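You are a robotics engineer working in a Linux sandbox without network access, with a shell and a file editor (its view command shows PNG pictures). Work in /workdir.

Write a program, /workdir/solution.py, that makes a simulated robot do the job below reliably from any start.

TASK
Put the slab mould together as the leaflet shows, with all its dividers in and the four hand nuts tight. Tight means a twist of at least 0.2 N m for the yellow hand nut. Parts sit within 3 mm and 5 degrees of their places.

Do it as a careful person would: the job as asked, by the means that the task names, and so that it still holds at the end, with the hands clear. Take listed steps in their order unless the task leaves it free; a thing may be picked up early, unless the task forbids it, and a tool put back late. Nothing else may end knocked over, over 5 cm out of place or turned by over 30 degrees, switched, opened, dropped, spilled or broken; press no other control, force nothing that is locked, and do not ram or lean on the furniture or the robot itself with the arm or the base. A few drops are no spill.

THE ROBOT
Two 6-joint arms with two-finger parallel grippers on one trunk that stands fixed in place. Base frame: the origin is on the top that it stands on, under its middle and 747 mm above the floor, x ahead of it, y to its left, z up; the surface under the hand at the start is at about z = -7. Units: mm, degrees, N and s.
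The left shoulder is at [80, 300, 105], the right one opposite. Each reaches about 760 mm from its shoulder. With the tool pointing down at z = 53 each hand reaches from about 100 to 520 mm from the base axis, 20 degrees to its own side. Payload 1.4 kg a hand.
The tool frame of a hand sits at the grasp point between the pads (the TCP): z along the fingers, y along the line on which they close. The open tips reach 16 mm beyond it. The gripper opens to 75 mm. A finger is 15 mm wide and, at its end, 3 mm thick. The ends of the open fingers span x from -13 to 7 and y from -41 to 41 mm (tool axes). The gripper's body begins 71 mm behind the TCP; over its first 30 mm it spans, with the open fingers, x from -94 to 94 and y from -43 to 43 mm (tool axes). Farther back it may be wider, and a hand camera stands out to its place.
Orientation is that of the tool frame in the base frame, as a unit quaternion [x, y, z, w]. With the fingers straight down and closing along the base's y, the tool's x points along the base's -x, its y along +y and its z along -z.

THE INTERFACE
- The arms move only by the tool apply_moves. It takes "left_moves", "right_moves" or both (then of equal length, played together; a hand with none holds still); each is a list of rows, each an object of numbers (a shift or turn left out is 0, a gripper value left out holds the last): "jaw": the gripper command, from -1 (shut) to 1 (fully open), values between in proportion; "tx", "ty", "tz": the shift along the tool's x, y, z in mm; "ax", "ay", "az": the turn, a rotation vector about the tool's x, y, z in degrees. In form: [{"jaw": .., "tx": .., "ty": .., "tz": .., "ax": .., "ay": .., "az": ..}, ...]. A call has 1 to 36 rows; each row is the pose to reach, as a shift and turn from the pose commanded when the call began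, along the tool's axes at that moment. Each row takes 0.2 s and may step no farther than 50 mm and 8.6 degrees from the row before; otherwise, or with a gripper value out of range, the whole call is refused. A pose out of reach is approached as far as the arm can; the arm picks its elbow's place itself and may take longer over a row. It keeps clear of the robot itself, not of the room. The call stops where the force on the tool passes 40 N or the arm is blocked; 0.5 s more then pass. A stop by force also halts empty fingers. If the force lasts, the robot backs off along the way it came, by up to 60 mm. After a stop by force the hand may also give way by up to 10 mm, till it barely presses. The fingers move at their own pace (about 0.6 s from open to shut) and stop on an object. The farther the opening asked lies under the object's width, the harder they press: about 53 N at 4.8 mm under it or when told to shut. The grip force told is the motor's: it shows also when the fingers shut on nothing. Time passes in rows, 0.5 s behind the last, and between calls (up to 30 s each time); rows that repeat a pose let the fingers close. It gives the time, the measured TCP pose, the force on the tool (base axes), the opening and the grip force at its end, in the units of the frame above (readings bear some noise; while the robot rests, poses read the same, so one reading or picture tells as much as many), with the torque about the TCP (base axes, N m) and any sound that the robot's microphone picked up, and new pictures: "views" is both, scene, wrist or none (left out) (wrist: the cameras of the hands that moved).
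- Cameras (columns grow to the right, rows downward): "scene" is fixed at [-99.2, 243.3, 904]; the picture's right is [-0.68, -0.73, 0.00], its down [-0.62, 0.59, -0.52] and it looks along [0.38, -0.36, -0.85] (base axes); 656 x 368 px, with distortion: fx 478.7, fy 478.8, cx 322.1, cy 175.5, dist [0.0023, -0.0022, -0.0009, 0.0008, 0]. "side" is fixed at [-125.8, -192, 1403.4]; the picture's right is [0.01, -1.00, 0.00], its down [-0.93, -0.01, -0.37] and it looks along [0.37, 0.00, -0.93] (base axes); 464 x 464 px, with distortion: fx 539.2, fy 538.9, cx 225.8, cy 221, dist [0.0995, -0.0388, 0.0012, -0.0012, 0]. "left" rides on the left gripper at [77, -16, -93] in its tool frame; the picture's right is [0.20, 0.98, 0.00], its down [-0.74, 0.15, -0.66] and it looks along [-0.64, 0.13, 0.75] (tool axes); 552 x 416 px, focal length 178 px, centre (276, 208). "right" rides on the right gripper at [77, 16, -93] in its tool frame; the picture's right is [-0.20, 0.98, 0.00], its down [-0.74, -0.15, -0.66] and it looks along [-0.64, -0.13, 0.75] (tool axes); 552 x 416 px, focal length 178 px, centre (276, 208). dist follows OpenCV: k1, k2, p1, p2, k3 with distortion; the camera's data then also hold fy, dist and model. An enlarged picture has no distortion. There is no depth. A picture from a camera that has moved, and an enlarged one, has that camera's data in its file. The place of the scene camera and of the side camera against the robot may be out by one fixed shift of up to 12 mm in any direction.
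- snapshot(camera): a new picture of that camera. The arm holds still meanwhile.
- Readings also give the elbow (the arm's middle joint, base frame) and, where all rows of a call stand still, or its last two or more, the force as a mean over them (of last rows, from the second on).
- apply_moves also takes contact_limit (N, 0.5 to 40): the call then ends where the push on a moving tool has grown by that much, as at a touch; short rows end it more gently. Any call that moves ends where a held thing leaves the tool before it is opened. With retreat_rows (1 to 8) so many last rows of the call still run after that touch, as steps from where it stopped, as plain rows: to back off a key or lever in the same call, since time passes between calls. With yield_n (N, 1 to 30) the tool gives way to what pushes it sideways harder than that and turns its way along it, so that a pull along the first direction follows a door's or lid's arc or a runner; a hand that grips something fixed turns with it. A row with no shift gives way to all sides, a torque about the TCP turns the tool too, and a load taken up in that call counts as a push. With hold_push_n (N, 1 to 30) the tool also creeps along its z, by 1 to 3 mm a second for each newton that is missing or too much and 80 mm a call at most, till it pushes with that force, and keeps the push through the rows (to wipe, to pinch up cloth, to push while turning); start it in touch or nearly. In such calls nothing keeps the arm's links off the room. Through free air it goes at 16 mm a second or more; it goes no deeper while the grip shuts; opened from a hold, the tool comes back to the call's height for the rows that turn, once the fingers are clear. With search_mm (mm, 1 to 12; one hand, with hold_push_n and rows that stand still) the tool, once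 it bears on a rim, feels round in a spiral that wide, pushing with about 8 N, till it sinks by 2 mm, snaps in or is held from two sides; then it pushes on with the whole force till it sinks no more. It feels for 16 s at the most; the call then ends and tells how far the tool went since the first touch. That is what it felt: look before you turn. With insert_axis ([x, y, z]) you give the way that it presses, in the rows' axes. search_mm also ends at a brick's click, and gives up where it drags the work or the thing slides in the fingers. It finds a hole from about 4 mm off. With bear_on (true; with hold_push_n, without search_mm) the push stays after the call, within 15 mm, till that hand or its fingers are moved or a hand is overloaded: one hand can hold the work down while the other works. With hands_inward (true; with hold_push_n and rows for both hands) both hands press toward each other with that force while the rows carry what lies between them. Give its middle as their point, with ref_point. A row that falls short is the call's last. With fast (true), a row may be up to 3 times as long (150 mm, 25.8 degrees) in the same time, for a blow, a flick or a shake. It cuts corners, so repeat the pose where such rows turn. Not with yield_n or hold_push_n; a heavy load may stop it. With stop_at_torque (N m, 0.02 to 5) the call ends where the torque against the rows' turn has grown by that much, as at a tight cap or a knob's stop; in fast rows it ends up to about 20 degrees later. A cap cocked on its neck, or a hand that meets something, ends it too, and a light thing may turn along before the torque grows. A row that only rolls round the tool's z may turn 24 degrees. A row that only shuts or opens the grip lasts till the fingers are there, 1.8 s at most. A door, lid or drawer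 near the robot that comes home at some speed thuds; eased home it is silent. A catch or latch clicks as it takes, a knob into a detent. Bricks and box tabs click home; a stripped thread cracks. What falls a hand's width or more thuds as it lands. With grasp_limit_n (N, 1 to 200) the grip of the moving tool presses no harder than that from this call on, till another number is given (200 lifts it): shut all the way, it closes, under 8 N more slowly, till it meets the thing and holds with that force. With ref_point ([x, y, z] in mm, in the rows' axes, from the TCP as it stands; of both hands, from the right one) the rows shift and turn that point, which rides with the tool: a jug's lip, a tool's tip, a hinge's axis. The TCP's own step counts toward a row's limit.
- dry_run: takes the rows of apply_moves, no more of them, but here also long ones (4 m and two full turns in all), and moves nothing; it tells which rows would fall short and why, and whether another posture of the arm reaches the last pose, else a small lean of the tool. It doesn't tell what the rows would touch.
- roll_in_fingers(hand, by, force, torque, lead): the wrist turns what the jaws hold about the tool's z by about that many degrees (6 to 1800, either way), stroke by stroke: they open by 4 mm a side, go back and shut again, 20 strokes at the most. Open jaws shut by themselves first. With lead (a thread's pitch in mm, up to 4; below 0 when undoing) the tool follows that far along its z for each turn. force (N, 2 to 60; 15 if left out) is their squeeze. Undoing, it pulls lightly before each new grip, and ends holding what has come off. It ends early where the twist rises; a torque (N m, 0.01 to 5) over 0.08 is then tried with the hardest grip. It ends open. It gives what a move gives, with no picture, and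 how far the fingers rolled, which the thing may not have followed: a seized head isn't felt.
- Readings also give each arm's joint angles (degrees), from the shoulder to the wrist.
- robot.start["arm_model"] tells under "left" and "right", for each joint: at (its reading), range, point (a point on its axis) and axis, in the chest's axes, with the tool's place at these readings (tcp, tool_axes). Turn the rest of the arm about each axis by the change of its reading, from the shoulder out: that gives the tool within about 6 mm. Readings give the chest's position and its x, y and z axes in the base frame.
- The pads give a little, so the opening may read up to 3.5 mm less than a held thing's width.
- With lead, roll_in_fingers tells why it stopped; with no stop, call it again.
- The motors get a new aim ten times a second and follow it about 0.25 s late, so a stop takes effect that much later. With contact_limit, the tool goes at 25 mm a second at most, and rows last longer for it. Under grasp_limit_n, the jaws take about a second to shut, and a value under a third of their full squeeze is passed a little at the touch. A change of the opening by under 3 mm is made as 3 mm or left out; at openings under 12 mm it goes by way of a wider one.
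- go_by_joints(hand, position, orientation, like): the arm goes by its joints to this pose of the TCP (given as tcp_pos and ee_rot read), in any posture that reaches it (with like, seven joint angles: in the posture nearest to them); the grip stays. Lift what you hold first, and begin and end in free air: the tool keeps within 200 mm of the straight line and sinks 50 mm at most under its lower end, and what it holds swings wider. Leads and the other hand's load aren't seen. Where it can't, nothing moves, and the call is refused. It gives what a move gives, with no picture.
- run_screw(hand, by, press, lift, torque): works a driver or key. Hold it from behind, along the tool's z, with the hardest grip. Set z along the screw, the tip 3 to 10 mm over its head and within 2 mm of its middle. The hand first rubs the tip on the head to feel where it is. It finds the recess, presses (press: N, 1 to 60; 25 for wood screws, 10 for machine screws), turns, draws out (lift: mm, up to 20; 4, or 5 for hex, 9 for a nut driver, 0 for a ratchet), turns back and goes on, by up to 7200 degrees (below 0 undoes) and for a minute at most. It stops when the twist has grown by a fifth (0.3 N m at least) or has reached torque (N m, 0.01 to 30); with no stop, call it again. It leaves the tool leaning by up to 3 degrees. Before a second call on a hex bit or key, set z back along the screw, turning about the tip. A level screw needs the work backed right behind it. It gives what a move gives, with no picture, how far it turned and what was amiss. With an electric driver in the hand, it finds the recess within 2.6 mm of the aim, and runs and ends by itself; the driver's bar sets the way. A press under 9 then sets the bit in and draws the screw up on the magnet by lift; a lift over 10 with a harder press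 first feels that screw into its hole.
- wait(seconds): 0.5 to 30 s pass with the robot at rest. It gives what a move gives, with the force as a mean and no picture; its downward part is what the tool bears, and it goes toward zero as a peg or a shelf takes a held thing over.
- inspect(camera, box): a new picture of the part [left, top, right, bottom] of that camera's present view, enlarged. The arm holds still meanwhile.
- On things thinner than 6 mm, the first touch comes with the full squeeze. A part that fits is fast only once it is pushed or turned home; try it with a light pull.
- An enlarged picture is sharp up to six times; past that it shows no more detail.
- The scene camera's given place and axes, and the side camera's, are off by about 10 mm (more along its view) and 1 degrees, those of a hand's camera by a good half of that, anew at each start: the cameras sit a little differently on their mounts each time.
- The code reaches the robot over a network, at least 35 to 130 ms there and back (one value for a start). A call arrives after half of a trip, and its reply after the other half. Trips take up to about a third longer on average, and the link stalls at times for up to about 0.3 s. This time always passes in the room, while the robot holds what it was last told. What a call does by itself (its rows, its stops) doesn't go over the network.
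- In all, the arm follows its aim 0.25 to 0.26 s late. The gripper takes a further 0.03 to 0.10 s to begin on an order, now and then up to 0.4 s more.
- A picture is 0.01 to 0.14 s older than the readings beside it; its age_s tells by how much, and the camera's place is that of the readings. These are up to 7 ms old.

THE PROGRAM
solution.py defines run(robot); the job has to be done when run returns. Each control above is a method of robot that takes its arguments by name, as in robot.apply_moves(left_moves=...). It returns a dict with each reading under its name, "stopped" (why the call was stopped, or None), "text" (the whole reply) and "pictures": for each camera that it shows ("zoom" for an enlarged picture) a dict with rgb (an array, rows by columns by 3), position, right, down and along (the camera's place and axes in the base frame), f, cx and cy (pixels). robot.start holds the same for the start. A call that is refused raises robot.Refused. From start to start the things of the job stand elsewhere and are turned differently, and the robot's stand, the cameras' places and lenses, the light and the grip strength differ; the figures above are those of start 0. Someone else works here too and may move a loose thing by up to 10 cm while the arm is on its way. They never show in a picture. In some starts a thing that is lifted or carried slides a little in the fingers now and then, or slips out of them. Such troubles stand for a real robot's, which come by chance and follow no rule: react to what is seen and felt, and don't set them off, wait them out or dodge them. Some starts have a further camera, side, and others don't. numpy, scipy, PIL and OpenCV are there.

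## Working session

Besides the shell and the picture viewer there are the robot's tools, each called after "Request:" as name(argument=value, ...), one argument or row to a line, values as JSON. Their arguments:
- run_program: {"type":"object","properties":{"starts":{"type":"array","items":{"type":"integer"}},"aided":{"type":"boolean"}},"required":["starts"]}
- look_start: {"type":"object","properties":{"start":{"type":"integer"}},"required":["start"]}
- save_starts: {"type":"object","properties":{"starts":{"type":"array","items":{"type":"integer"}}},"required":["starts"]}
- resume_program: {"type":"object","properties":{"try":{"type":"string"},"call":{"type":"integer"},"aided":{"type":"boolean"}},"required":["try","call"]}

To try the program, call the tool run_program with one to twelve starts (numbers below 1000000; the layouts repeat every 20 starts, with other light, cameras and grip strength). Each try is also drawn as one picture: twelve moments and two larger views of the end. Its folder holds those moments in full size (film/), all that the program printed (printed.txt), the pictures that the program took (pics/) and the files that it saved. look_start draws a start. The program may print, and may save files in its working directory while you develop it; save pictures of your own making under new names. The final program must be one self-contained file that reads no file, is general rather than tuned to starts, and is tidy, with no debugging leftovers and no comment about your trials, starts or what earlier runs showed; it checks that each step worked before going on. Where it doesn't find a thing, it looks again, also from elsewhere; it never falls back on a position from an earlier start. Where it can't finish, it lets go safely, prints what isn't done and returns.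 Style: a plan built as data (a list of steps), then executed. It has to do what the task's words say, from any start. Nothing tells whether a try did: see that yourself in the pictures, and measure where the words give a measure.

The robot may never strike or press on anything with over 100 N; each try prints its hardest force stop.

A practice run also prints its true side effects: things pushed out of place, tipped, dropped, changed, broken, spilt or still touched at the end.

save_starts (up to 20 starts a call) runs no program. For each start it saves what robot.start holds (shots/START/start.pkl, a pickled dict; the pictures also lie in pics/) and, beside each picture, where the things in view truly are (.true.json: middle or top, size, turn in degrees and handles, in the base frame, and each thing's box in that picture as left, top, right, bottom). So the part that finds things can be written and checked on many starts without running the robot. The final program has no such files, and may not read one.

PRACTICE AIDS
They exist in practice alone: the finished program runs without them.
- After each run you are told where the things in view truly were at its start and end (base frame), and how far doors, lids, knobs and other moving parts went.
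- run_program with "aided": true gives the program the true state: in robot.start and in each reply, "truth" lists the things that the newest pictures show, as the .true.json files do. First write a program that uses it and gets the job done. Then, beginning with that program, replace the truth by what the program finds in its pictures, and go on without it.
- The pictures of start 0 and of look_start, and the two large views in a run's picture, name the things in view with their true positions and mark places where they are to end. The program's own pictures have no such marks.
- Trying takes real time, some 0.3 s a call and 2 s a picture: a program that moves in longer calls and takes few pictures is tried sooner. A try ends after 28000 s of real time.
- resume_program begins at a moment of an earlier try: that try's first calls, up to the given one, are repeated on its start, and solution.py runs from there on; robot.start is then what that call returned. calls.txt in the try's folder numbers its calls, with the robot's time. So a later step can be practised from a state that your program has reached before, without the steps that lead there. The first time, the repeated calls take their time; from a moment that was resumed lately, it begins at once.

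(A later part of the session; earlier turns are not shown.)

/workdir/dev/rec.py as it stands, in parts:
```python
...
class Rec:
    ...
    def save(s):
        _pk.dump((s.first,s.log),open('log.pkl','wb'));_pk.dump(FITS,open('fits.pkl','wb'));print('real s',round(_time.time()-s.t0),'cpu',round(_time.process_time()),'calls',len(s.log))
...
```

Request:
run_program(
  starts=[136,137,138,139,140,141,142,143,144,145,146,147],
)

```text
start 136: the program ran to its end; ended at 2279 s after 1929 calls; force stops 0; side effects: none; picture: runs/037_start136/film.png
truly, at the start (base frame, mm): long mould wall middle [315.0, -290.0, 22.0], turned -8.0 degrees; short mould wall middle [327.0, -207.0, 22.0], turned -8.0 degrees; long mould wall middle [321.0, -249.0, 22.0], turned -8.0 degrees; short mould wall middle [332.0, -165.0, 22.0], turned -8.0 degrees; long divider middle [352.0, 441.0, 18.0], turned -1.0 degrees; long divider middle [352.0, 409.0, 18.0], turned -1.0 degrees; short divider middle [351.0, 377.0, 18.0], turned -1.0 degrees; short divider middle [351.0, 345.0, 18.0], turned -1.0 degrees; short divider middle [351.0, 313.0, 18.0], turned -1.0 degrees; short divider middle [351.0, 281.0, 18.0], turned -1.0 degrees; clamp bar middle [330.0, -460.0, -4.0], turned -15.0 degrees; clamp bar middle [409.0, -347.0, -4.0], turned -180.0 degrees; yellow hand nut middle [560.0, 331.0, -3.0], turned 56.0 degrees; yellow hand nut middle [529.0, 518.0, -3.0], turned -13.0 degrees; yellow hand nut middle [182.0, 478.0, -3.0], turned -28.0 degrees; yellow hand nut middle [209.0, 385.0, -3.0], turned 93.0 degrees
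truly, at the end (base frame, mm): long mould wall middle [192.0, 70.0, 26.0], turned -90.0 degrees; short mould wall middle [279.0, -44.0, 26.0], turned 1.0 degrees; long mould wall middle [365.0, 72.0, 26.0], turned 90.0 degrees; short mould wall middle [278.0, 186.0, 26.0], turned -179.0 degrees; long divider middle [306.0, 71.0, 30.0], turned -90.0 degrees; long divider middle [252.0, 70.0, 30.0], turned -90.0 degrees; short divider middle [279.0, 48.0, 30.0], turned 1.0 degrees; short divider middle [279.0, 4.0, 30.0], turned 1.0 degrees; short divider middle [278.0, 137.0, 30.0], turned 1.0 degrees; short divider middle [279.0, 93.0, 30.0], turned 1.0 degrees; clamp bar middle [191.0, 70.0, 56.0], turned 90.0 degrees; clamp bar middle [364.0, 71.0, 56.0], turned -89.0 degrees; yellow hand nut middle [366.0, -68.0, 69.0], turned 54.0 degrees; yellow hand nut middle [191.0, 209.0, 69.0], turned -115.0 degrees; yellow hand nut middle [364.0, 210.0, 69.0], turned -115.0 degrees; yellow hand nut middle [193.0, -69.0, 69.0], turned 124.0 degrees
The slab mould is together and its four hand nuts are tight.

start 137: the program ran to its end; ended at 2306 s after 1965 calls; force stops 0; side effects: none; picture: runs/037_start137/film.png
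truly, at the start (base frame, mm): long mould wall middle [457.0, -432.0, 29.0], turned 7.0 degrees; short mould wall middle [447.0, -349.0, 29.0], turned 7.0 degrees; long mould wall middle [452.0, -391.0, 29.0], turned 7.0 degrees; short mould wall middle [442.0, -307.0, 29.0], turned 7.0 degrees; long divider middle [344.0, 255.0, 25.0], turned -4.0 degrees; long divider middle [342.0, 223.0, 25.0], turned -4.0 degrees; short divider middle [340.0, 191.0, 25.0], turned -4.0 degrees; short divider middle [338.0, 159.0, 25.0], turned -4.0 degrees; short divider middle [336.0, 127.0, 25.0], turned -4.0 degrees; short divider middle [334.0, 95.0, 25.0], turned -4.0 degrees; clamp bar middle [401.0, -513.0, 3.0], turned 11.0 degrees; clamp bar middle [417.0, -662.0, 3.0], turned 179.0 degrees; yellow hand nut middle [361.0, 467.0, 4.0], turned 90.0 degrees; yellow hand nut middle [538.0, 221.0, 4.0], turned 82.0 degrees; yellow hand nut middle [342.0, 379.0, 4.0], turned -23.0 degrees; yellow hand nut middle [149.0, 204.0, 4.0], turned -157.0 degrees
truly, at the end (base frame, mm): long mould wall middle [417.0, -107.0, 33.0], turned 97.0 degrees; short mould wall middle [316.0, -3.0, 33.0], turned -173.0 degrees; long mould wall middle [244.0, -129.0, 33.0], turned -83.0 degrees; short mould wall middle [345.0, -233.0, 33.0], turned 7.0 degrees; long divider middle [303.0, -121.0, 37.0], turned -83.0 degrees; long divider middle [357.0, -115.0, 37.0], turned -83.0 degrees; short divider middle [322.0, -53.0, 37.0], turned 7.0 degrees; short divider middle [327.0, -97.0, 37.0], turned 7.0 degrees; short divider middle [338.0, -184.0, 37.0], turned -173.0 degrees; short divider middle [333.0, -140.0, 37.0], turned 7.0 degrees; clamp bar middle [245.0, -129.0, 63.0],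 turned 97.0 degrees; clamp bar middle [415.0, -107.0, 63.0], turned -83.0 degrees; yellow hand nut middle [227.0, 9.0, 76.0], turned 14.0 degrees; yellow hand nut middle [433.0, -245.0, 76.0], turned -89.0 degrees; yellow hand nut middle [399.0, 31.0, 76.0], turned -74.0 degrees; yellow hand nut middle [262.0, -266.0, 76.0], turned -147.0 degrees
The slab mould is together and its four hand nuts are tight.

start 138: the program ran to its end; ended at 2208 s after 1905 calls; force stops 0; side effects: none; picture: runs/037_start138/film.png
truly, at the start (base frame, mm): long mould wall middle [359.0, -90.0, 23.0], turned -2.0 degrees; short mould wall middle [425.0, 63.0, 15.0], turned 176.0 degrees; long mould wall middle [361.0, -48.0, 23.0], turned -2.0 degrees; short mould wall middle [364.0, 36.0, 23.0], turned -2.0 degrees; long divider middle [390.0, 669.0, 19.0], turned -14.0 degrees; long divider middle [382.0, 638.0, 19.0], turned -14.0 degrees; short divider middle [374.0, 607.0, 19.0], turned -14.0 degrees; short divider middle [367.0, 576.0, 19.0], turned -14.0 degrees; short divider middle [359.0, 545.0, 19.0], turned -14.0 degrees; short divider middle [351.0, 514.0, 19.0], turned -14.0 degrees; clamp bar middle [367.0, -145.0, -3.0], turned -2.0 degrees; clamp bar middle [419.0, -287.0, -3.0], turned -163.0 degrees; yellow hand nut middle [115.0, 582.0, -2.0], turned -60.0 degrees; yellow hand nut middle [488.0, 434.0, -2.0], turned 11.0 degrees; yellow hand nut middle [432.0, 770.0, -2.0], turned -159.0 degrees; yellow hand nut middle [519.0, 496.0, -2.0], turned -17.0 degrees
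truly, at the end (base frame, mm): long mould wall middle [241.0, 258.0, 27.0], turned -92.0 degrees; short mould wall middle [332.0, 371.0, 27.0], turned 178.0 degrees; long mould wall middle [415.0, 253.0, 27.0], turned 88.0 degrees; short mould wall middle [324.0, 139.0, 27.0], turned -2.0 degrees; long divider middle [355.0, 254.0, 31.0], turned -92.0 degrees; long divider middle [301.0, 256.0, 31.0], turned -92.0 degrees; short divider middle [326.0, 190.0, 31.0], turned -2.0 degrees; short divider middle [330.0, 321.0, 31.0], turned -2.0 degrees; short divider middle [327.0, 233.0, 31.0], turned -2.0 degrees; short divider middle [329.0, 277.0, 31.0], turned -2.0 degrees; clamp bar middle [415.0, 253.0, 57.0], turned -92.0 degrees; clamp bar middle [242.0, 257.0, 57.0], turned -92.0 degrees; yellow hand nut middle [246.0, 397.0, 70.0], turned -134.0 degrees; yellow hand nut middle [419.0, 391.0, 70.0], turned 175.0 degrees; yellow hand nut middle [411.0, 113.0, 70.0], turned 110.0 degrees; yellow hand nut middle [238.0, 119.0, 70.0], turned -86.0 degrees
The slab mould is together and its four hand nuts are tight.

start 139: the program ran to its end; ended at 2262 s after 1941 calls; force stops 0; side effects: none; picture: runs/037_start139/film.png
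truly, at the start (base frame, mm): long mould wall middle [295.0, -318.0, 31.0], turned -6.0 degrees; short mould wall middle [483.0, -31.0, 23.0], turned -75.0 degrees; long mould wall middle [299.0, -276.0, 31.0], turned -6.0 degrees; short mould wall middle [309.0, -192.0, 31.0], turned -6.0 degrees; long divider middle [386.0, 412.0, 26.0], turned -9.0 degrees; long divider middle [381.0, 381.0, 26.0], turned -9.0 degrees; short divider middle [376.0, 349.0, 26.0], turned -9.0 degrees; short divider middle [370.0, 318.0, 26.0], turned -9.0 degrees; short divider middle [365.0, 286.0, 26.0], turned -9.0 degrees; short divider middle [360.0, 255.0, 26.0], turned -9.0 degrees; clamp bar middle [328.0, -375.0, 5.0], turned -1.0 degrees; clamp bar middle [397.0, -514.0, 5.0], turned 166.0 degrees; yellow hand nut middle [561.0, 357.0, 5.0], turned 46.0 degrees; yellow hand nut middle [190.0, 189.0, 5.0], turned 173.0 degrees; yellow hand nut middle [341.0, 499.0, 5.0], turned -74.0 degrees; yellow hand nut middle [508.0, 270.0, 5.0], turned -92.0 degrees
truly, at the end (base frame, mm): long mould wall middle [242.0, 22.0, 35.0], turned -93.0 degrees; short mould wall middle [335.0, 134.0, 35.0], turned 177.0 degrees; long mould wall middle [416.0, 14.0, 35.0], turned 87.0 degrees; short mould wall middle [323.0, -98.0, 35.0], turned -3.0 degrees; long divider middle [302.0, 19.0, 38.0], turned -93.0 degrees; long divider middle [356.0, 17.0, 38.0], turned -93.0 degrees; short divider middle [330.0, 39.0, 38.0], turned -3.0 degrees; short divider middle [326.0, -48.0, 38.0], turned -3.0 degrees; short divider middle [327.0, -5.0, 38.0], turned -3.0 degrees; short divider middle [332.0, 83.0, 38.0], turned -3.0 degrees; clamp bar middle [243.0, 21.0, 65.0], turned 87.0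 degrees; clamp bar middle [415.0, 14.0, 65.0], turned -93.0 degrees; yellow hand nut middle [236.0, -117.0, 77.0], turned -27.0 degrees; yellow hand nut middle [409.0, -125.0, 77.0], turned 172.0 degrees; yellow hand nut middle [422.0, 153.0, 77.0], turned -59.0 degrees; yellow hand nut middle [249.0, 161.0, 77.0], turned -129.0 degrees
The slab mould is together and its four hand nuts are tight.

start 140: the program ran to its end; ended at 2284 s after 1936 calls; force stops 0; side effects: none; picture: runs/037_start140/film.png
truly, at the start (base frame, mm): long mould wall middle [295.0, -516.0, 25.0], turned -8.0 degrees; short mould wall middle [307.0, -432.0, 25.0], turned -8.0 degrees; long mould wall middle [301.0, -474.0, 25.0], turned -8.0 degrees; short mould wall middle [462.0, -169.0, 17.0], turned -88.0 degrees; long divider middle [352.0, 179.0, 21.0], turned -1.0 degrees; long divider middle [352.0, 147.0, 21.0], turned -1.0 degrees; short divider middle [352.0, 115.0, 21.0], turned -1.0 degrees; short divider middle [351.0, 83.0, 21.0], turned -1.0 degrees; short divider middle [351.0, 51.0, 21.0], turned -1.0 degrees; short divider middle [351.0, 19.0, 21.0], turned -1.0 degrees; clamp bar middle [344.0, -581.0, -1.0], turned -3.0 degrees; clamp bar middle [309.0, -671.0, -1.0], turned 168.0 degrees; yellow hand nut middle [656.0, 122.0, -1.0], turned 48.0 degrees; yellow hand nut middle [534.0, 135.0, -1.0], turned -132.0 degrees; yellow hand nut middle [102.0, 86.0, -1.0], turned 29.0 degrees; yellow hand nut middle [166.0, 179.0, -1.0], turned -8.0 degrees
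truly, at the end (base frame, mm): long mould wall middle [207.0, -177.0, 29.0], turned -92.0 degrees; short mould wall middle [290.0, -295.0, 29.0], turned -1.0 degrees; long mould wall middle [380.0, -182.0, 29.0], turned 89.0 degrees; short mould wall middle [297.0, -64.0, 29.0], turned 178.0 degrees; long divider middle [266.0, -179.0, 33.0], turned -92.0 degrees; long divider middle [320.0, -180.0, 33.0], turned -92.0 degrees; short divider middle [296.0, -114.0, 33.0], turned -1.0 degrees; short divider middle [294.0, -158.0, 33.0], turned -1.0 degrees; short divider middle [292.0, -246.0, 33.0], turned -1.0 degrees; short divider middle [293.0, -202.0, 33.0], turned -2.0 degrees; clamp bar middle [380.0, -183.0, 59.0], turned 88.0 degrees; clamp bar middle [207.0, -177.0, 59.0], turned -92.0 degrees; yellow hand nut middle [384.0, -43.0, 71.0], turned 51.0 degrees; yellow hand nut middle [211.0, -38.0, 71.0], turned -99.0 degrees; yellow hand nut middle [376.0, -321.0, 71.0], turned 97.0 degrees; yellow hand nut middle [203.0, -316.0, 71.0], turned 66.0 degrees
The slab mould is together and its four hand nuts are tight.

start 141: the program ran to its end; ended at 2307 s after 1959 calls; force stops 0; side effects: none; picture: runs/037_start141/film.png
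truly, at the start (base frame, mm): long mould wall middle [305.0, -269.0, 25.0], turned 0.0 degrees; short mould wall middle [467.0, 105.0, 17.0], turned 90.0 degrees; long mould wall middle [305.0, -227.0, 25.0], turned 0.0 degrees; short mould wall middle [306.0, -143.0, 25.0], turned 0.0 degrees; long divider middle [352.0, 454.0, 21.0], turned 13.0 degrees; long divider middle [360.0, 423.0, 21.0], turned 13.0 degrees; short divider middle [367.0, 392.0, 21.0], turned 13.0 degrees; short divider middle [374.0, 360.0, 21.0], turned 13.0 degrees; short divider middle [381.0, 329.0, 21.0], turned 13.0 degrees; short divider middle [388.0, 298.0, 21.0], turned 13.0 degrees; clamp bar middle [295.0, -342.0, -1.0], turned -4.0 degrees; clamp bar middle [379.0, -419.0, -1.0], turned -174.0 degrees; yellow hand nut middle [581.0, 492.0, 0.0], turned 19.0 degrees; yellow hand nut middle [554.0, 403.0, 0.0], turned -152.0 degrees; yellow hand nut middle [393.0, 604.0, 0.0], turned 134.0 degrees; yellow hand nut middle [354.0, 556.0, 0.0], turned -3.0 degrees
truly, at the end (base frame, mm): long mould wall middle [217.0, 72.0, 29.0], turned -90.0 degrees; short mould wall middle [304.0, 188.0, 29.0], turned 180.0 degrees; long mould wall middle [390.0, 72.0, 29.0], turned 90.0 degrees; short mould wall middle [304.0, -43.0, 29.0], turned 0.0 degrees; long divider middle [330.0, 72.0, 33.0], turned -90.0 degrees; long divider middle [276.0, 72.0, 33.0], turned -90.0 degrees; short divider middle [303.0, 138.0, 33.0], turned 0.0 degrees; short divider middle [303.0, 94.0, 33.0], turned 0.0 degrees; short divider middle [303.0, 6.0, 33.0], turned 0.0 degrees; short divider middle [304.0, 50.0, 33.0], turned 0.0 degrees; clamp bar middle [217.0, 72.0, 59.0], turned 90.0 degrees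; clamp bar middle [390.0, 73.0, 59.0], turned -90.0 degrees; yellow hand nut middle [390.0, -67.0, 72.0], turned -68.0 degrees; yellow hand nut middle [390.0, 211.0, 72.0], turned -112.0 degrees; yellow hand nut middle [217.0, -66.0, 72.0], turned -39.0 degrees; yellow hand nut middle [217.0, 212.0, 72.0], turned -11.0 degrees
put in hand nut 1: the hand nut is not where it was
The slab mould is together and its four hand nuts are tight.

start 142: the program ran to its end; ended at 3164 s after 2646 calls; force stops 0; side effects: none; picture: runs/037_start142/film.png
truly, at the start (base frame, mm): long mould wall middle [332.0, -410.0, 27.0], turned 2.0 degrees; short mould wall middle [329.0, -326.0, 27.0], turned 2.0 degrees; long mould wall middle [331.0, -368.0, 27.0], turned 2.0 degrees; short mould wall middle [327.0, -284.0, 27.0], turned 2.0 degrees; long divider middle [311.0, 335.0, 23.0], turned 36.0 degrees; long divider middle [330.0, 309.0, 23.0], turned 36.0 degrees; short divider middle [348.0, 283.0, 23.0], turned 36.0 degrees; short divider middle [367.0, 257.0, 23.0], turned 36.0 degrees; short divider middle [386.0, 231.0, 23.0], turned 36.0 degrees; short divider middle [404.0, 205.0, 23.0], turned 36.0 degrees; clamp bar middle [373.0, -621.0, 1.0], turned 175.0 degrees; clamp bar middle [385.0, -496.0, 1.0], turned -4.0 degrees; yellow hand nut middle [643.0, 308.0, 2.0], turned 31.0 degrees; yellow hand nut middle [571.0, 209.0, 2.0], turned -161.0 degrees; yellow hand nut middle [508.0, 339.0, 2.0], turned -26.0 degrees; yellow hand nut middle [159.0, 466.0, 2.0], turned 87.0 degrees
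truly, at the end (base frame, mm): long mould wall middle [386.0, -65.0, 31.0], turned 89.0 degrees; short mould wall middle [298.0, -180.0, 31.0], turned -1.0 degrees; long mould wall middle [212.0, -63.0, 31.0], turned -91.0 degrees; short mould wall middle [301.0, 51.0, 31.0], turned 179.0 degrees; long divider middle [273.0, -64.0, 35.0], turned -91.0 degrees; long divider middle [327.0, -64.0, 35.0], turned -91.0 degrees; short divider middle [299.0, -130.0, 35.0], turned 179.0 degrees; short divider middle [299.0, -86.0, 35.0], turned -1.0 degrees; short divider middle [300.0, -42.0, 35.0], turned 0.0 degrees; short divider middle [301.0, 1.0, 35.0], turned -1.0 degrees; clamp bar middle [387.0, -65.0, 61.0], turned 89.0 degrees; clamp bar middle [213.0, -64.0, 61.0], turned 89.0 degrees; yellow hand nut middle [211.0, -202.0, 74.0], turned -66.0 degrees; yellow hand nut middle [384.0, -204.0, 74.0], turned -22.0 degrees; yellow hand nut middle [214.0, 76.0, 74.0], turned 21.0 degrees; yellow hand nut middle [387.0, 74.0, 74.0], turned 126.0 degrees
put in long wall 2: the left hand lost what it held
put in long wall 2: the right hand lost what it held
put in clamp bar 1: the clamp bar is not where it was
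put in clamp bar 2: the right hand lost what it held
put in clamp bar 2: the right hand lost what it held
put in hand nut 3: the left hand lost what it held
The slab mould is together and its four hand nuts are tight.

start 143: the program ran to its end; ended at 2380 s after 2137 calls; force stops 0; side effects: none; picture: runs/037_start143/film.png
truly, at the start (base frame, mm): long mould wall middle [338.0, -291.0, 31.0], turned 2.0 degrees; short mould wall middle [457.0, -342.0, 23.0], turned 173.0 degrees; long mould wall middle [336.0, -249.0, 31.0], turned 2.0 degrees; short mould wall middle [333.0, -165.0, 31.0], turned 2.0 degrees; long divider middle [311.0, 451.0, 26.0], turned 5.0 degrees; long divider middle [313.0, 420.0, 26.0], turned 5.0 degrees; short divider middle [316.0, 388.0, 26.0], turned 5.0 degrees; short divider middle [319.0, 356.0, 26.0], turned 5.0 degrees; short divider middle [322.0, 324.0, 26.0], turned 5.0 degrees; short divider middle [324.0, 292.0, 26.0], turned 5.0 degrees; clamp bar middle [390.0, -503.0, 5.0], turned 165.0 degrees; clamp bar middle [367.0, -401.0, 5.0], turned -1.0 degrees; yellow hand nut middle [401.0, 519.0, 5.0], turned -130.0 degrees; yellow hand nut middle [158.0, 514.0, 5.0], turned -147.0 degrees; yellow hand nut middle [611.0, 316.0, 5.0], turned 92.0 degrees; yellow hand nut middle [465.0, 517.0, 5.0], turned 111.0 degrees
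truly, at the end (base frame, mm): long mould wall middle [208.0, 46.0, 35.0], turned -90.0 degrees; short mould wall middle [294.0, 161.0, 35.0], turned 180.0 degrees; long mould wall middle [381.0, 45.0, 35.0], turned 90.0 degrees; short mould wall middle [294.0, -70.0, 35.0], turned 0.0 degrees; long divider middle [267.0, 46.0, 38.0], turned -90.0 degrees; long divider middle [321.0, 45.0, 38.0], turned -90.0 degrees; short divider middle [294.0, 68.0, 38.0], turned 0.0 degrees; short divider middle [294.0, -20.0, 38.0], turned 0.0 degrees; short divider middle [294.0, 23.0, 38.0], turned 0.0 degrees; short divider middle [295.0, 111.0, 38.0], turned 0.0 degrees; clamp bar middle [380.0, 46.0, 65.0], turned -90.0 degrees; clamp bar middle [208.0, 46.0, 65.0], turned 90.0 degrees; yellow hand nut middle [208.0, 185.0, 77.0], turned -147.0 degrees; yellow hand nut middle [208.0, -93.0, 77.0], turned -156.0 degrees; yellow hand nut middle [381.0, -93.0, 77.0], turned 112.0 degrees; yellow hand nut middle [381.0, 185.0, 77.0], turned 21.0 degrees
The slab mould is together and its four hand nuts are tight.

start 144: the program ran to its end; ended at 2964 s after 2503 calls; force stops 0; side effects: none; picture: runs/037_start144/film.png
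truly, at the start (base frame, mm): long mould wall middle [468.0, -534.0, 20.0], turned -180.0 degrees; short mould wall middle [384.0, -316.0, 28.0], turned 6.0 degrees; long mould wall middle [495.0, -183.0, 20.0], turned 93.0 degrees; short mould wall middle [379.0, -274.0, 28.0], turned 6.0 degrees; long divider middle [385.0, 296.0, 23.0], turned -1.0 degrees; long divider middle [384.0, 264.0, 23.0], turned -1.0 degrees; short divider middle [384.0, 232.0, 23.0], turned -1.0 degrees; short divider middle [384.0, 200.0, 23.0], turned -1.0 degrees; short divider middle [383.0, 168.0, 23.0], turned -1.0 degrees; short divider middle [383.0, 136.0, 23.0], turned -1.0 degrees; clamp bar middle [435.0, -479.0, 2.0], turned 2.0 degrees; clamp bar middle [410.0, -587.0, 2.0], turned 5.0 degrees; yellow hand nut middle [426.0, 377.0, 2.0], turned 164.0 degrees; yellow hand nut middle [313.0, 425.0, 2.0], turned 71.0 degrees; yellow hand nut middle [508.0, 154.0, 2.0], turned -81.0 degrees; yellow hand nut middle [485.0, 343.0, 2.0], turned -86.0 degrees
truly, at the end (base frame, mm): long mould wall middle [255.0, -72.0, 32.0], turned -88.0 degrees; short mould wall middle [337.0, 47.0, 32.0], turned -178.0 degrees; long mould wall middle [428.0, -65.0, 32.0], turned 92.0 degrees; short mould wall middle [347.0, -184.0, 32.0], turned 2.0 degrees; long divider middle [315.0, -70.0, 35.0], turned -88.0 degrees; long divider middle [369.0, -67.0, 35.0], turned -88.0 degrees; short divider middle [339.0, -3.0, 35.0], turned 2.0 degrees; short divider middle [340.0, -46.0, 35.0], turned 2.0 degrees; short divider middle [343.0, -91.0, 35.0], turned 3.0 degrees; short divider middle [345.0, -135.0, 35.0], turned 2.0 degrees; clamp bar middle [255.0, -73.0, 62.0], turned 92.0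 degrees; clamp bar middle [428.0, -64.0, 62.0], turned 92.0 degrees; yellow hand nut middle [249.0, 67.0, 74.0], turned 144.0 degrees; yellow hand nut middle [422.0, 74.0, 74.0], turned 116.0 degrees; yellow hand nut middle [260.0, -211.0, 74.0], turned -83.0 degrees; wall rack middle [386.0, -337.0, 7.0], turned -84.0 degrees
put in long divider 2: the left arm can't reach there
put in long divider 2: the long divider does not go into its seat
The slab mould is together and its four hand nuts are tight.

start 145: the program ran to its end; ended at 2397 s after 2083 calls; force stops 0; side effects: none; picture: runs/037_start145/film.png
truly, at the start (base frame, mm): long mould wall middle [214.0, -613.0, 23.0], turned 5.0 degrees; short mould wall middle [455.0, -349.0, 15.0], turned -76.0 degrees; long mould wall middle [210.0, -571.0, 23.0], turned 5.0 degrees; short mould wall middle [203.0, -488.0, 23.0], turned 5.0 degrees; long divider middle [414.0, 113.0, 19.0], turned -1.0 degrees; long divider middle [414.0, 81.0, 19.0], turned -1.0 degrees; short divider middle [414.0, 49.0, 19.0], turned -1.0 degrees; short divider middle [413.0, 17.0, 19.0], turned -1.0 degrees; short divider middle [413.0, -15.0, 19.0], turned -1.0 degrees; short divider middle [413.0, -47.0, 19.0], turned -1.0 degrees; clamp bar middle [317.0, -677.0, -3.0], turned -1.0 degrees; clamp bar middle [245.0, -746.0, -3.0], turned -173.0 degrees; yellow hand nut middle [183.0, 129.0, -2.0], turned 102.0 degrees; yellow hand nut middle [507.0, 187.0, -2.0], turned 15.0 degrees; yellow hand nut middle [462.0, -132.0, -2.0], turned 87.0 degrees; yellow hand nut middle [572.0, 167.0, -2.0], turned -85.0 degrees
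truly, at the end (base frame, mm): long mould wall middle [216.0, -280.0, 27.0], turned -92.0 degrees; short mould wall middle [306.0, -167.0, 27.0], turned 178.0 degrees; long mould wall middle [389.0, -286.0, 27.0], turned 88.0 degrees; short mould wall middle [298.0, -399.0, 27.0], turned -2.0 degrees; long divider middle [329.0, -284.0, 31.0], turned 88.0 degrees; long divider middle [275.0, -282.0, 31.0], turned 88.0 degrees; short divider middle [305.0, -217.0, 31.0], turned -2.0 degrees; short divider middle [301.0, -349.0, 31.0], turned -2.0 degrees; short divider middle [303.0, -261.0, 31.0], turned -2.0 degrees; short divider middle [302.0, -305.0, 31.0], turned -2.0 degrees; clamp bar middle [216.0, -280.0, 57.0], turned 88.0 degrees; clamp bar middle [389.0, -285.0, 57.0], turned -92.0 degrees; yellow hand nut middle [211.0, -419.0, 70.0], turned 93.0 degrees; yellow hand nut middle [221.0, -141.0, 70.0], turned -27.0 degrees; yellow hand nut middle [384.0, -425.0, 70.0], turned 19.0 degrees; yellow hand nut middle [394.0, -147.0, 70.0], turned -55.0 degrees
put in short wall 2: the right hand lost what it held
put in long divider 1: the right hand lost what it held
The slab mould is together and its four hand nuts are tight.

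start 146: the program ran to its end; ended at 2361 s after 2084 calls; force stops 0; side effects: none; picture: runs/037_start146/film.png
truly, at the start (base frame, mm): long mould wall middle [367.0, -356.0, 23.0], turned -10.0 degrees; short mould wall middle [487.0, -41.0, 15.0], turned -88.0 degrees; long mould wall middle [374.0, -315.0, 23.0], turned -10.0 degrees; short mould wall middle [388.0, -232.0, 23.0], turned -10.0 degrees; long divider middle [428.0, 394.0, 19.0], turned -17.0 degrees; long divider middle [419.0, 364.0, 19.0], turned -17.0 degrees; short divider middle [409.0, 333.0, 19.0], turned -17.0 degrees; short divider middle [400.0, 302.0, 19.0], turned -17.0 degrees; short divider middle [391.0, 272.0, 19.0], turned -17.0 degrees; short divider middle [382.0, 241.0, 19.0], turned -17.0 degrees; clamp bar middle [359.0, -422.0, -3.0], turned -6.0 degrees; clamp bar middle [346.0, -556.0, -3.0], turned 17.0 degrees; yellow hand nut middle [229.0, 323.0, -2.0], turned -174.0 degrees; yellow hand nut middle [649.0, 290.0, -2.0], turned -77.0 degrees; yellow hand nut middle [513.0, 535.0, -2.0], turned -123.0 degrees; yellow hand nut middle [509.0, 149.0, -2.0], turned -175.0 degrees
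truly, at the end (base frame, mm): long mould wall middle [257.0, 0.0, 27.0], turned -96.0 degrees; short mould wall middle [356.0, 106.0, 27.0], turned 174.0 degrees; long mould wall middle [430.0, -17.0, 27.0], turned 84.0 degrees; short mould wall middle [332.0, -123.0, 27.0], turned -6.0 degrees; long divider middle [371.0, -12.0, 31.0], turned -96.0 degrees; long divider middle [317.0, -6.0, 31.0], turned -96.0 degrees; short divider middle [338.0, -74.0, 31.0], turned -6.0 degrees; short divider middle [346.0, 13.0, 31.0], turned -6.0 degrees; short divider middle [350.0, 57.0, 31.0], turned -6.0 degrees; short divider middle [341.0, -31.0, 31.0], turned -6.0 degrees; clamp bar middle [257.0, 1.0, 57.0], turned 84.0 degrees; clamp bar middle [429.0, -18.0, 57.0], turned -96.0 degrees; yellow hand nut middle [272.0, 139.0, 70.0], turned 106.0 degrees; yellow hand nut middle [415.0, -156.0, 70.0], turned 170.0 degrees; yellow hand nut middle [243.0, -138.0, 70.0], turned 164.0 degrees; yellow hand nut middle [444.0, 121.0, 70.0], turned -58.0 degrees
put in clamp bar 2: the clamp bar is not where it was
The slab mould is together and its four hand nuts are tight.

start 147: the program ran to its end; ended at 2180 s after 1937 calls; force stops 0; side effects: none; picture: runs/037_start147/film.png
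truly, at the start (base frame, mm): long mould wall middle [370.0, -309.0, 28.0], turned 6.0 degrees; short mould wall middle [361.0, -226.0, 28.0], turned 6.0 degrees; long mould wall middle [248.0, -521.0, 20.0], turned 151.0 degrees; short mould wall middle [356.0, -184.0, 28.0], turned 6.0 degrees; long divider middle [346.0, 396.0, 24.0], turned -4.0 degrees; long divider middle [344.0, 364.0, 24.0], turned -4.0 degrees; short divider middle [342.0, 333.0, 24.0], turned -4.0 degrees; short divider middle [340.0, 301.0, 24.0], turned -4.0 degrees; short divider middle [338.0, 269.0, 24.0], turned -4.0 degrees; short divider middle [336.0, 237.0, 24.0], turned -4.0 degrees; clamp bar middle [311.0, -374.0, 2.0], turned -3.0 degrees; clamp bar middle [322.0, -417.0, 2.0], turned -2.0 degrees; yellow hand nut middle [460.0, 282.0, 2.0], turned -54.0 degrees; yellow hand nut middle [187.0, 340.0, 2.0], turned 103.0 degrees; yellow hand nut middle [271.0, 471.0, 2.0], turned 139.0 degrees; yellow hand nut middle [378.0, 451.0, 2.0], turned -139.0 degrees
truly, at the end (base frame, mm): long mould wall middle [368.0, 30.0, 32.0], turned 88.0 degrees; short mould wall middle [278.0, -82.0, 32.0], turned -2.0 degrees; long mould wall middle [195.0, 36.0, 32.0], turned -92.0 degrees; short mould wall middle [286.0, 149.0, 32.0], turned 178.0 degrees; long divider middle [309.0, 32.0, 36.0], turned -92.0 degrees; long divider middle [255.0, 34.0, 36.0], turned -92.0 degrees; short divider middle [285.0, 99.0, 36.0], turned -2.0 degrees; short divider middle [283.0, 55.0, 36.0], turned -2.0 degrees; short divider middle [280.0, -33.0, 36.0], turned -2.0 degrees; short divider middle [281.0, 11.0, 36.0], turned -2.0 degrees; clamp bar middle [195.0, 35.0, 62.0], turned 88.0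 degrees; clamp bar middle [368.0, 30.0, 62.0], turned 88.0 degrees; yellow hand nut middle [364.0, -109.0, 74.0], turned -99.0 degrees; yellow hand nut middle [373.0, 169.0, 74.0], turned 69.0 degrees; yellow hand nut middle [200.0, 175.0, 74.0], turned 37.0 degrees; yellow hand nut middle [191.0, -103.0, 74.0], turned -172.0 degrees
The slab mould is together and its four hand nuts are tight.
```

```bash
cd /workdir && ls runs/037_start144 && ls runs/037_start144/film | head -30 && ls runs/037_start144/pics | tail -20 && cat runs/037_start144/printed.txt
```

```text
calls.txt
film
film.png
pics
printed.txt
solution.py
00_0s.png
01_1267s.png
02_1518s.png
03_1729s.png
04_1923s.png
05_2209s.png
06_2419s.png
07_2638s.png
08_2793s.png
09_2892s.png
10_2925s.png
11_2964s.png
987_zoom.json
987_zoom.png
988_scene.json
988_scene.png
989_zoom.json
989_zoom.png
990_side.json
990_side.png
991_zoom.json
991_zoom.png
992_right.json
992_right.png
993_zoom.json
993_zoom.png
997_left.json
997_left.png
998_zoom.json
998_zoom.png
999_scene.json
999_scene.png
put in long divider 2: the left arm can't reach there
put in long divider 2: the long divider does not go into its seat
The slab mould is together and its four hand nuts are tight.
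```

View /workdir/runs/037_start144/film.png

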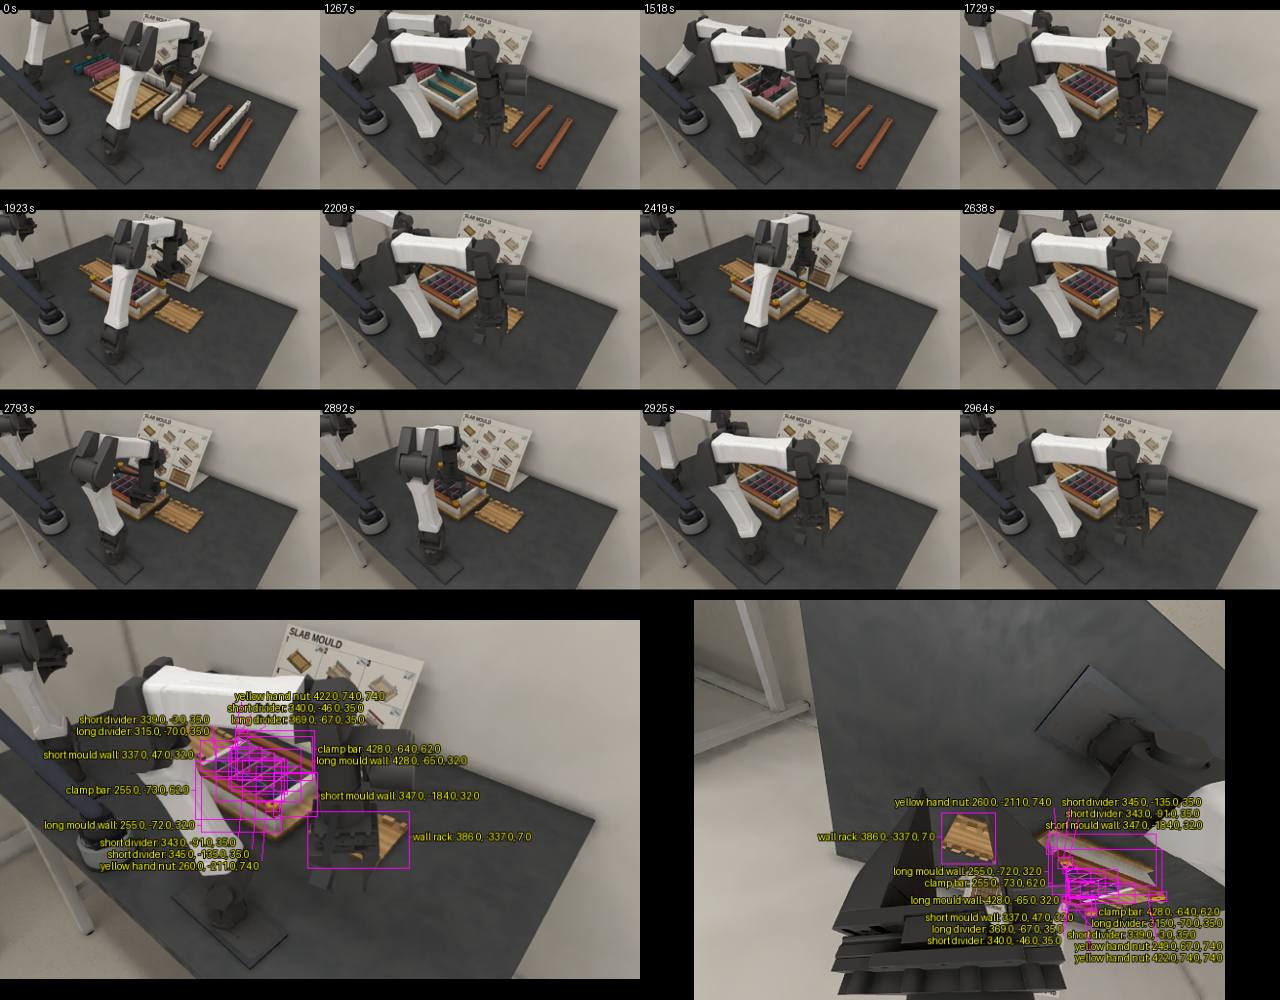

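```bash
cd /workdir && tail -40 runs/037_start144/calls.txt | cut -c1-220; ls runs/037_start144/pics | sort -n | grep png | tail -30
```

```text
2464 2934.7 s apply_moves
2465 2935.9 s apply_moves
2466 2937.2 s apply_moves
2467 2938.3 s wait
2468 2938.4 s snapshot
2469 2938.6 s inspect
2470 2938.8 s snapshot
2471 2939.0 s inspect
2472 2939.2 s snapshot
2473 2939.4 s inspect
2474 2939.6 s snapshot
2475 2939.8 s inspect
2476 2943.7 s apply_moves
2477 2944.9 s wait
2478 2945.0 s snapshot
2479 2945.4 s inspect
2480 2945.6 s snapshot
2481 2945.8 s inspect
2482 2945.9 s snapshot
2483 2946.1 s inspect
2484 2946.3 s snapshot
2485 2946.4 s inspect
2486 2948.1 s apply_moves
2487 2949.1 s apply_moves
2488 2950.4 s apply_moves
2489 2951.6 s apply_moves
2490 2952.9 s apply_moves
2491 2953.7 s apply_moves
2492 2955.0 s apply_moves
2493 2956.2 s apply_moves
2494 2957.4 s wait
2495 2957.6 s snapshot
2496 2957.8 s inspect
2497 2957.9 s snapshot
2498 2958.1 s inspect
2499 2958.3 s snapshot
2500 2958.4 s inspect
2501 2958.6 s snapshot
2502 2958.8 s inspect
2503 2964.3 s apply_moves
2493_scene.png
2494_zoom.png
2495_side.png
2496_zoom.png
2497_right.png
2498_zoom.png
2509_left.png
2510_zoom.png
2511_scene.png
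2512_zoom.png
2513_side.png
2514_zoom.png
2515_right.png
2516_zoom.png
2519_left.png
2520_zoom.png
2521_scene.png
2522_zoom.png
2523_side.png
2524_zoom.png
2525_right.png
2526_zoom.png
2536_left.png
2537_zoom.png
2538_scene.png
2539_zoom.png
2540_side.png
2541_zoom.png
2542_right.png
2543_zoom.png
```

View /workdir/runs/037_start144/film/09_2892s.png

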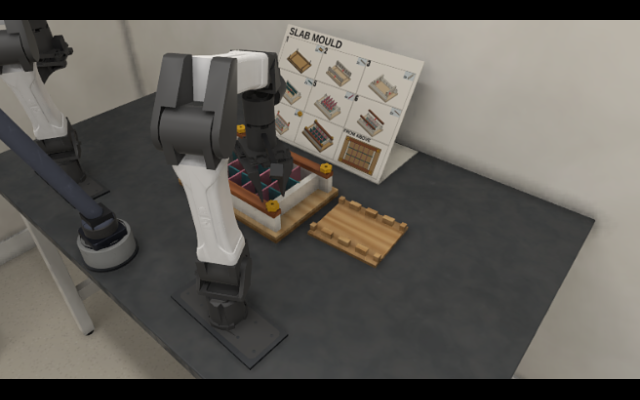

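```bash
cd /workdir && python3 -c "
from PIL import Image
d='runs/037_start144/pics/'
ims=[Image.open(d+n).convert('RGB') for n in ['2540_side.png','2541_zoom.png','2536_left.png','2537_zoom.png','2497_right.png','2498_zoom.png']]
print([i.size for i in ims])
W=600;H=480
o=Image.new('RGB',(W*3,H*2))
for k,i in enumerate(ims):
    s=min(W/i.width,H/i.height)
    o.paste(i.resize((int(i.width*s),int(i.height*s))),((k//2)*W,(k%2)*H))
o.save('/tmp/c144.png')
"; cat runs/037_start142/printed.txt; echo; cat runs/037_start145/printed.txt; cmp solution.py runs/037_start144/solution.py && echo same
```

```text
[(464, 464), (464, 464), (552, 416), (552, 416), (552, 416), (552, 416)]
put in long wall 2: the left hand lost what it held
put in long wall 2: the right hand lost what it held
put in clamp bar 1: the clamp bar is not where it was
put in clamp bar 2: the right hand lost what it held
put in clamp bar 2: the right hand lost what it held
put in hand nut 3: the left hand lost what it held
The slab mould is together and its four hand nuts are tight.

put in short wall 2: the right hand lost what it held
put in long divider 1: the right hand lost what it held
The slab mould is together and its four hand nuts are tight.
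same
```

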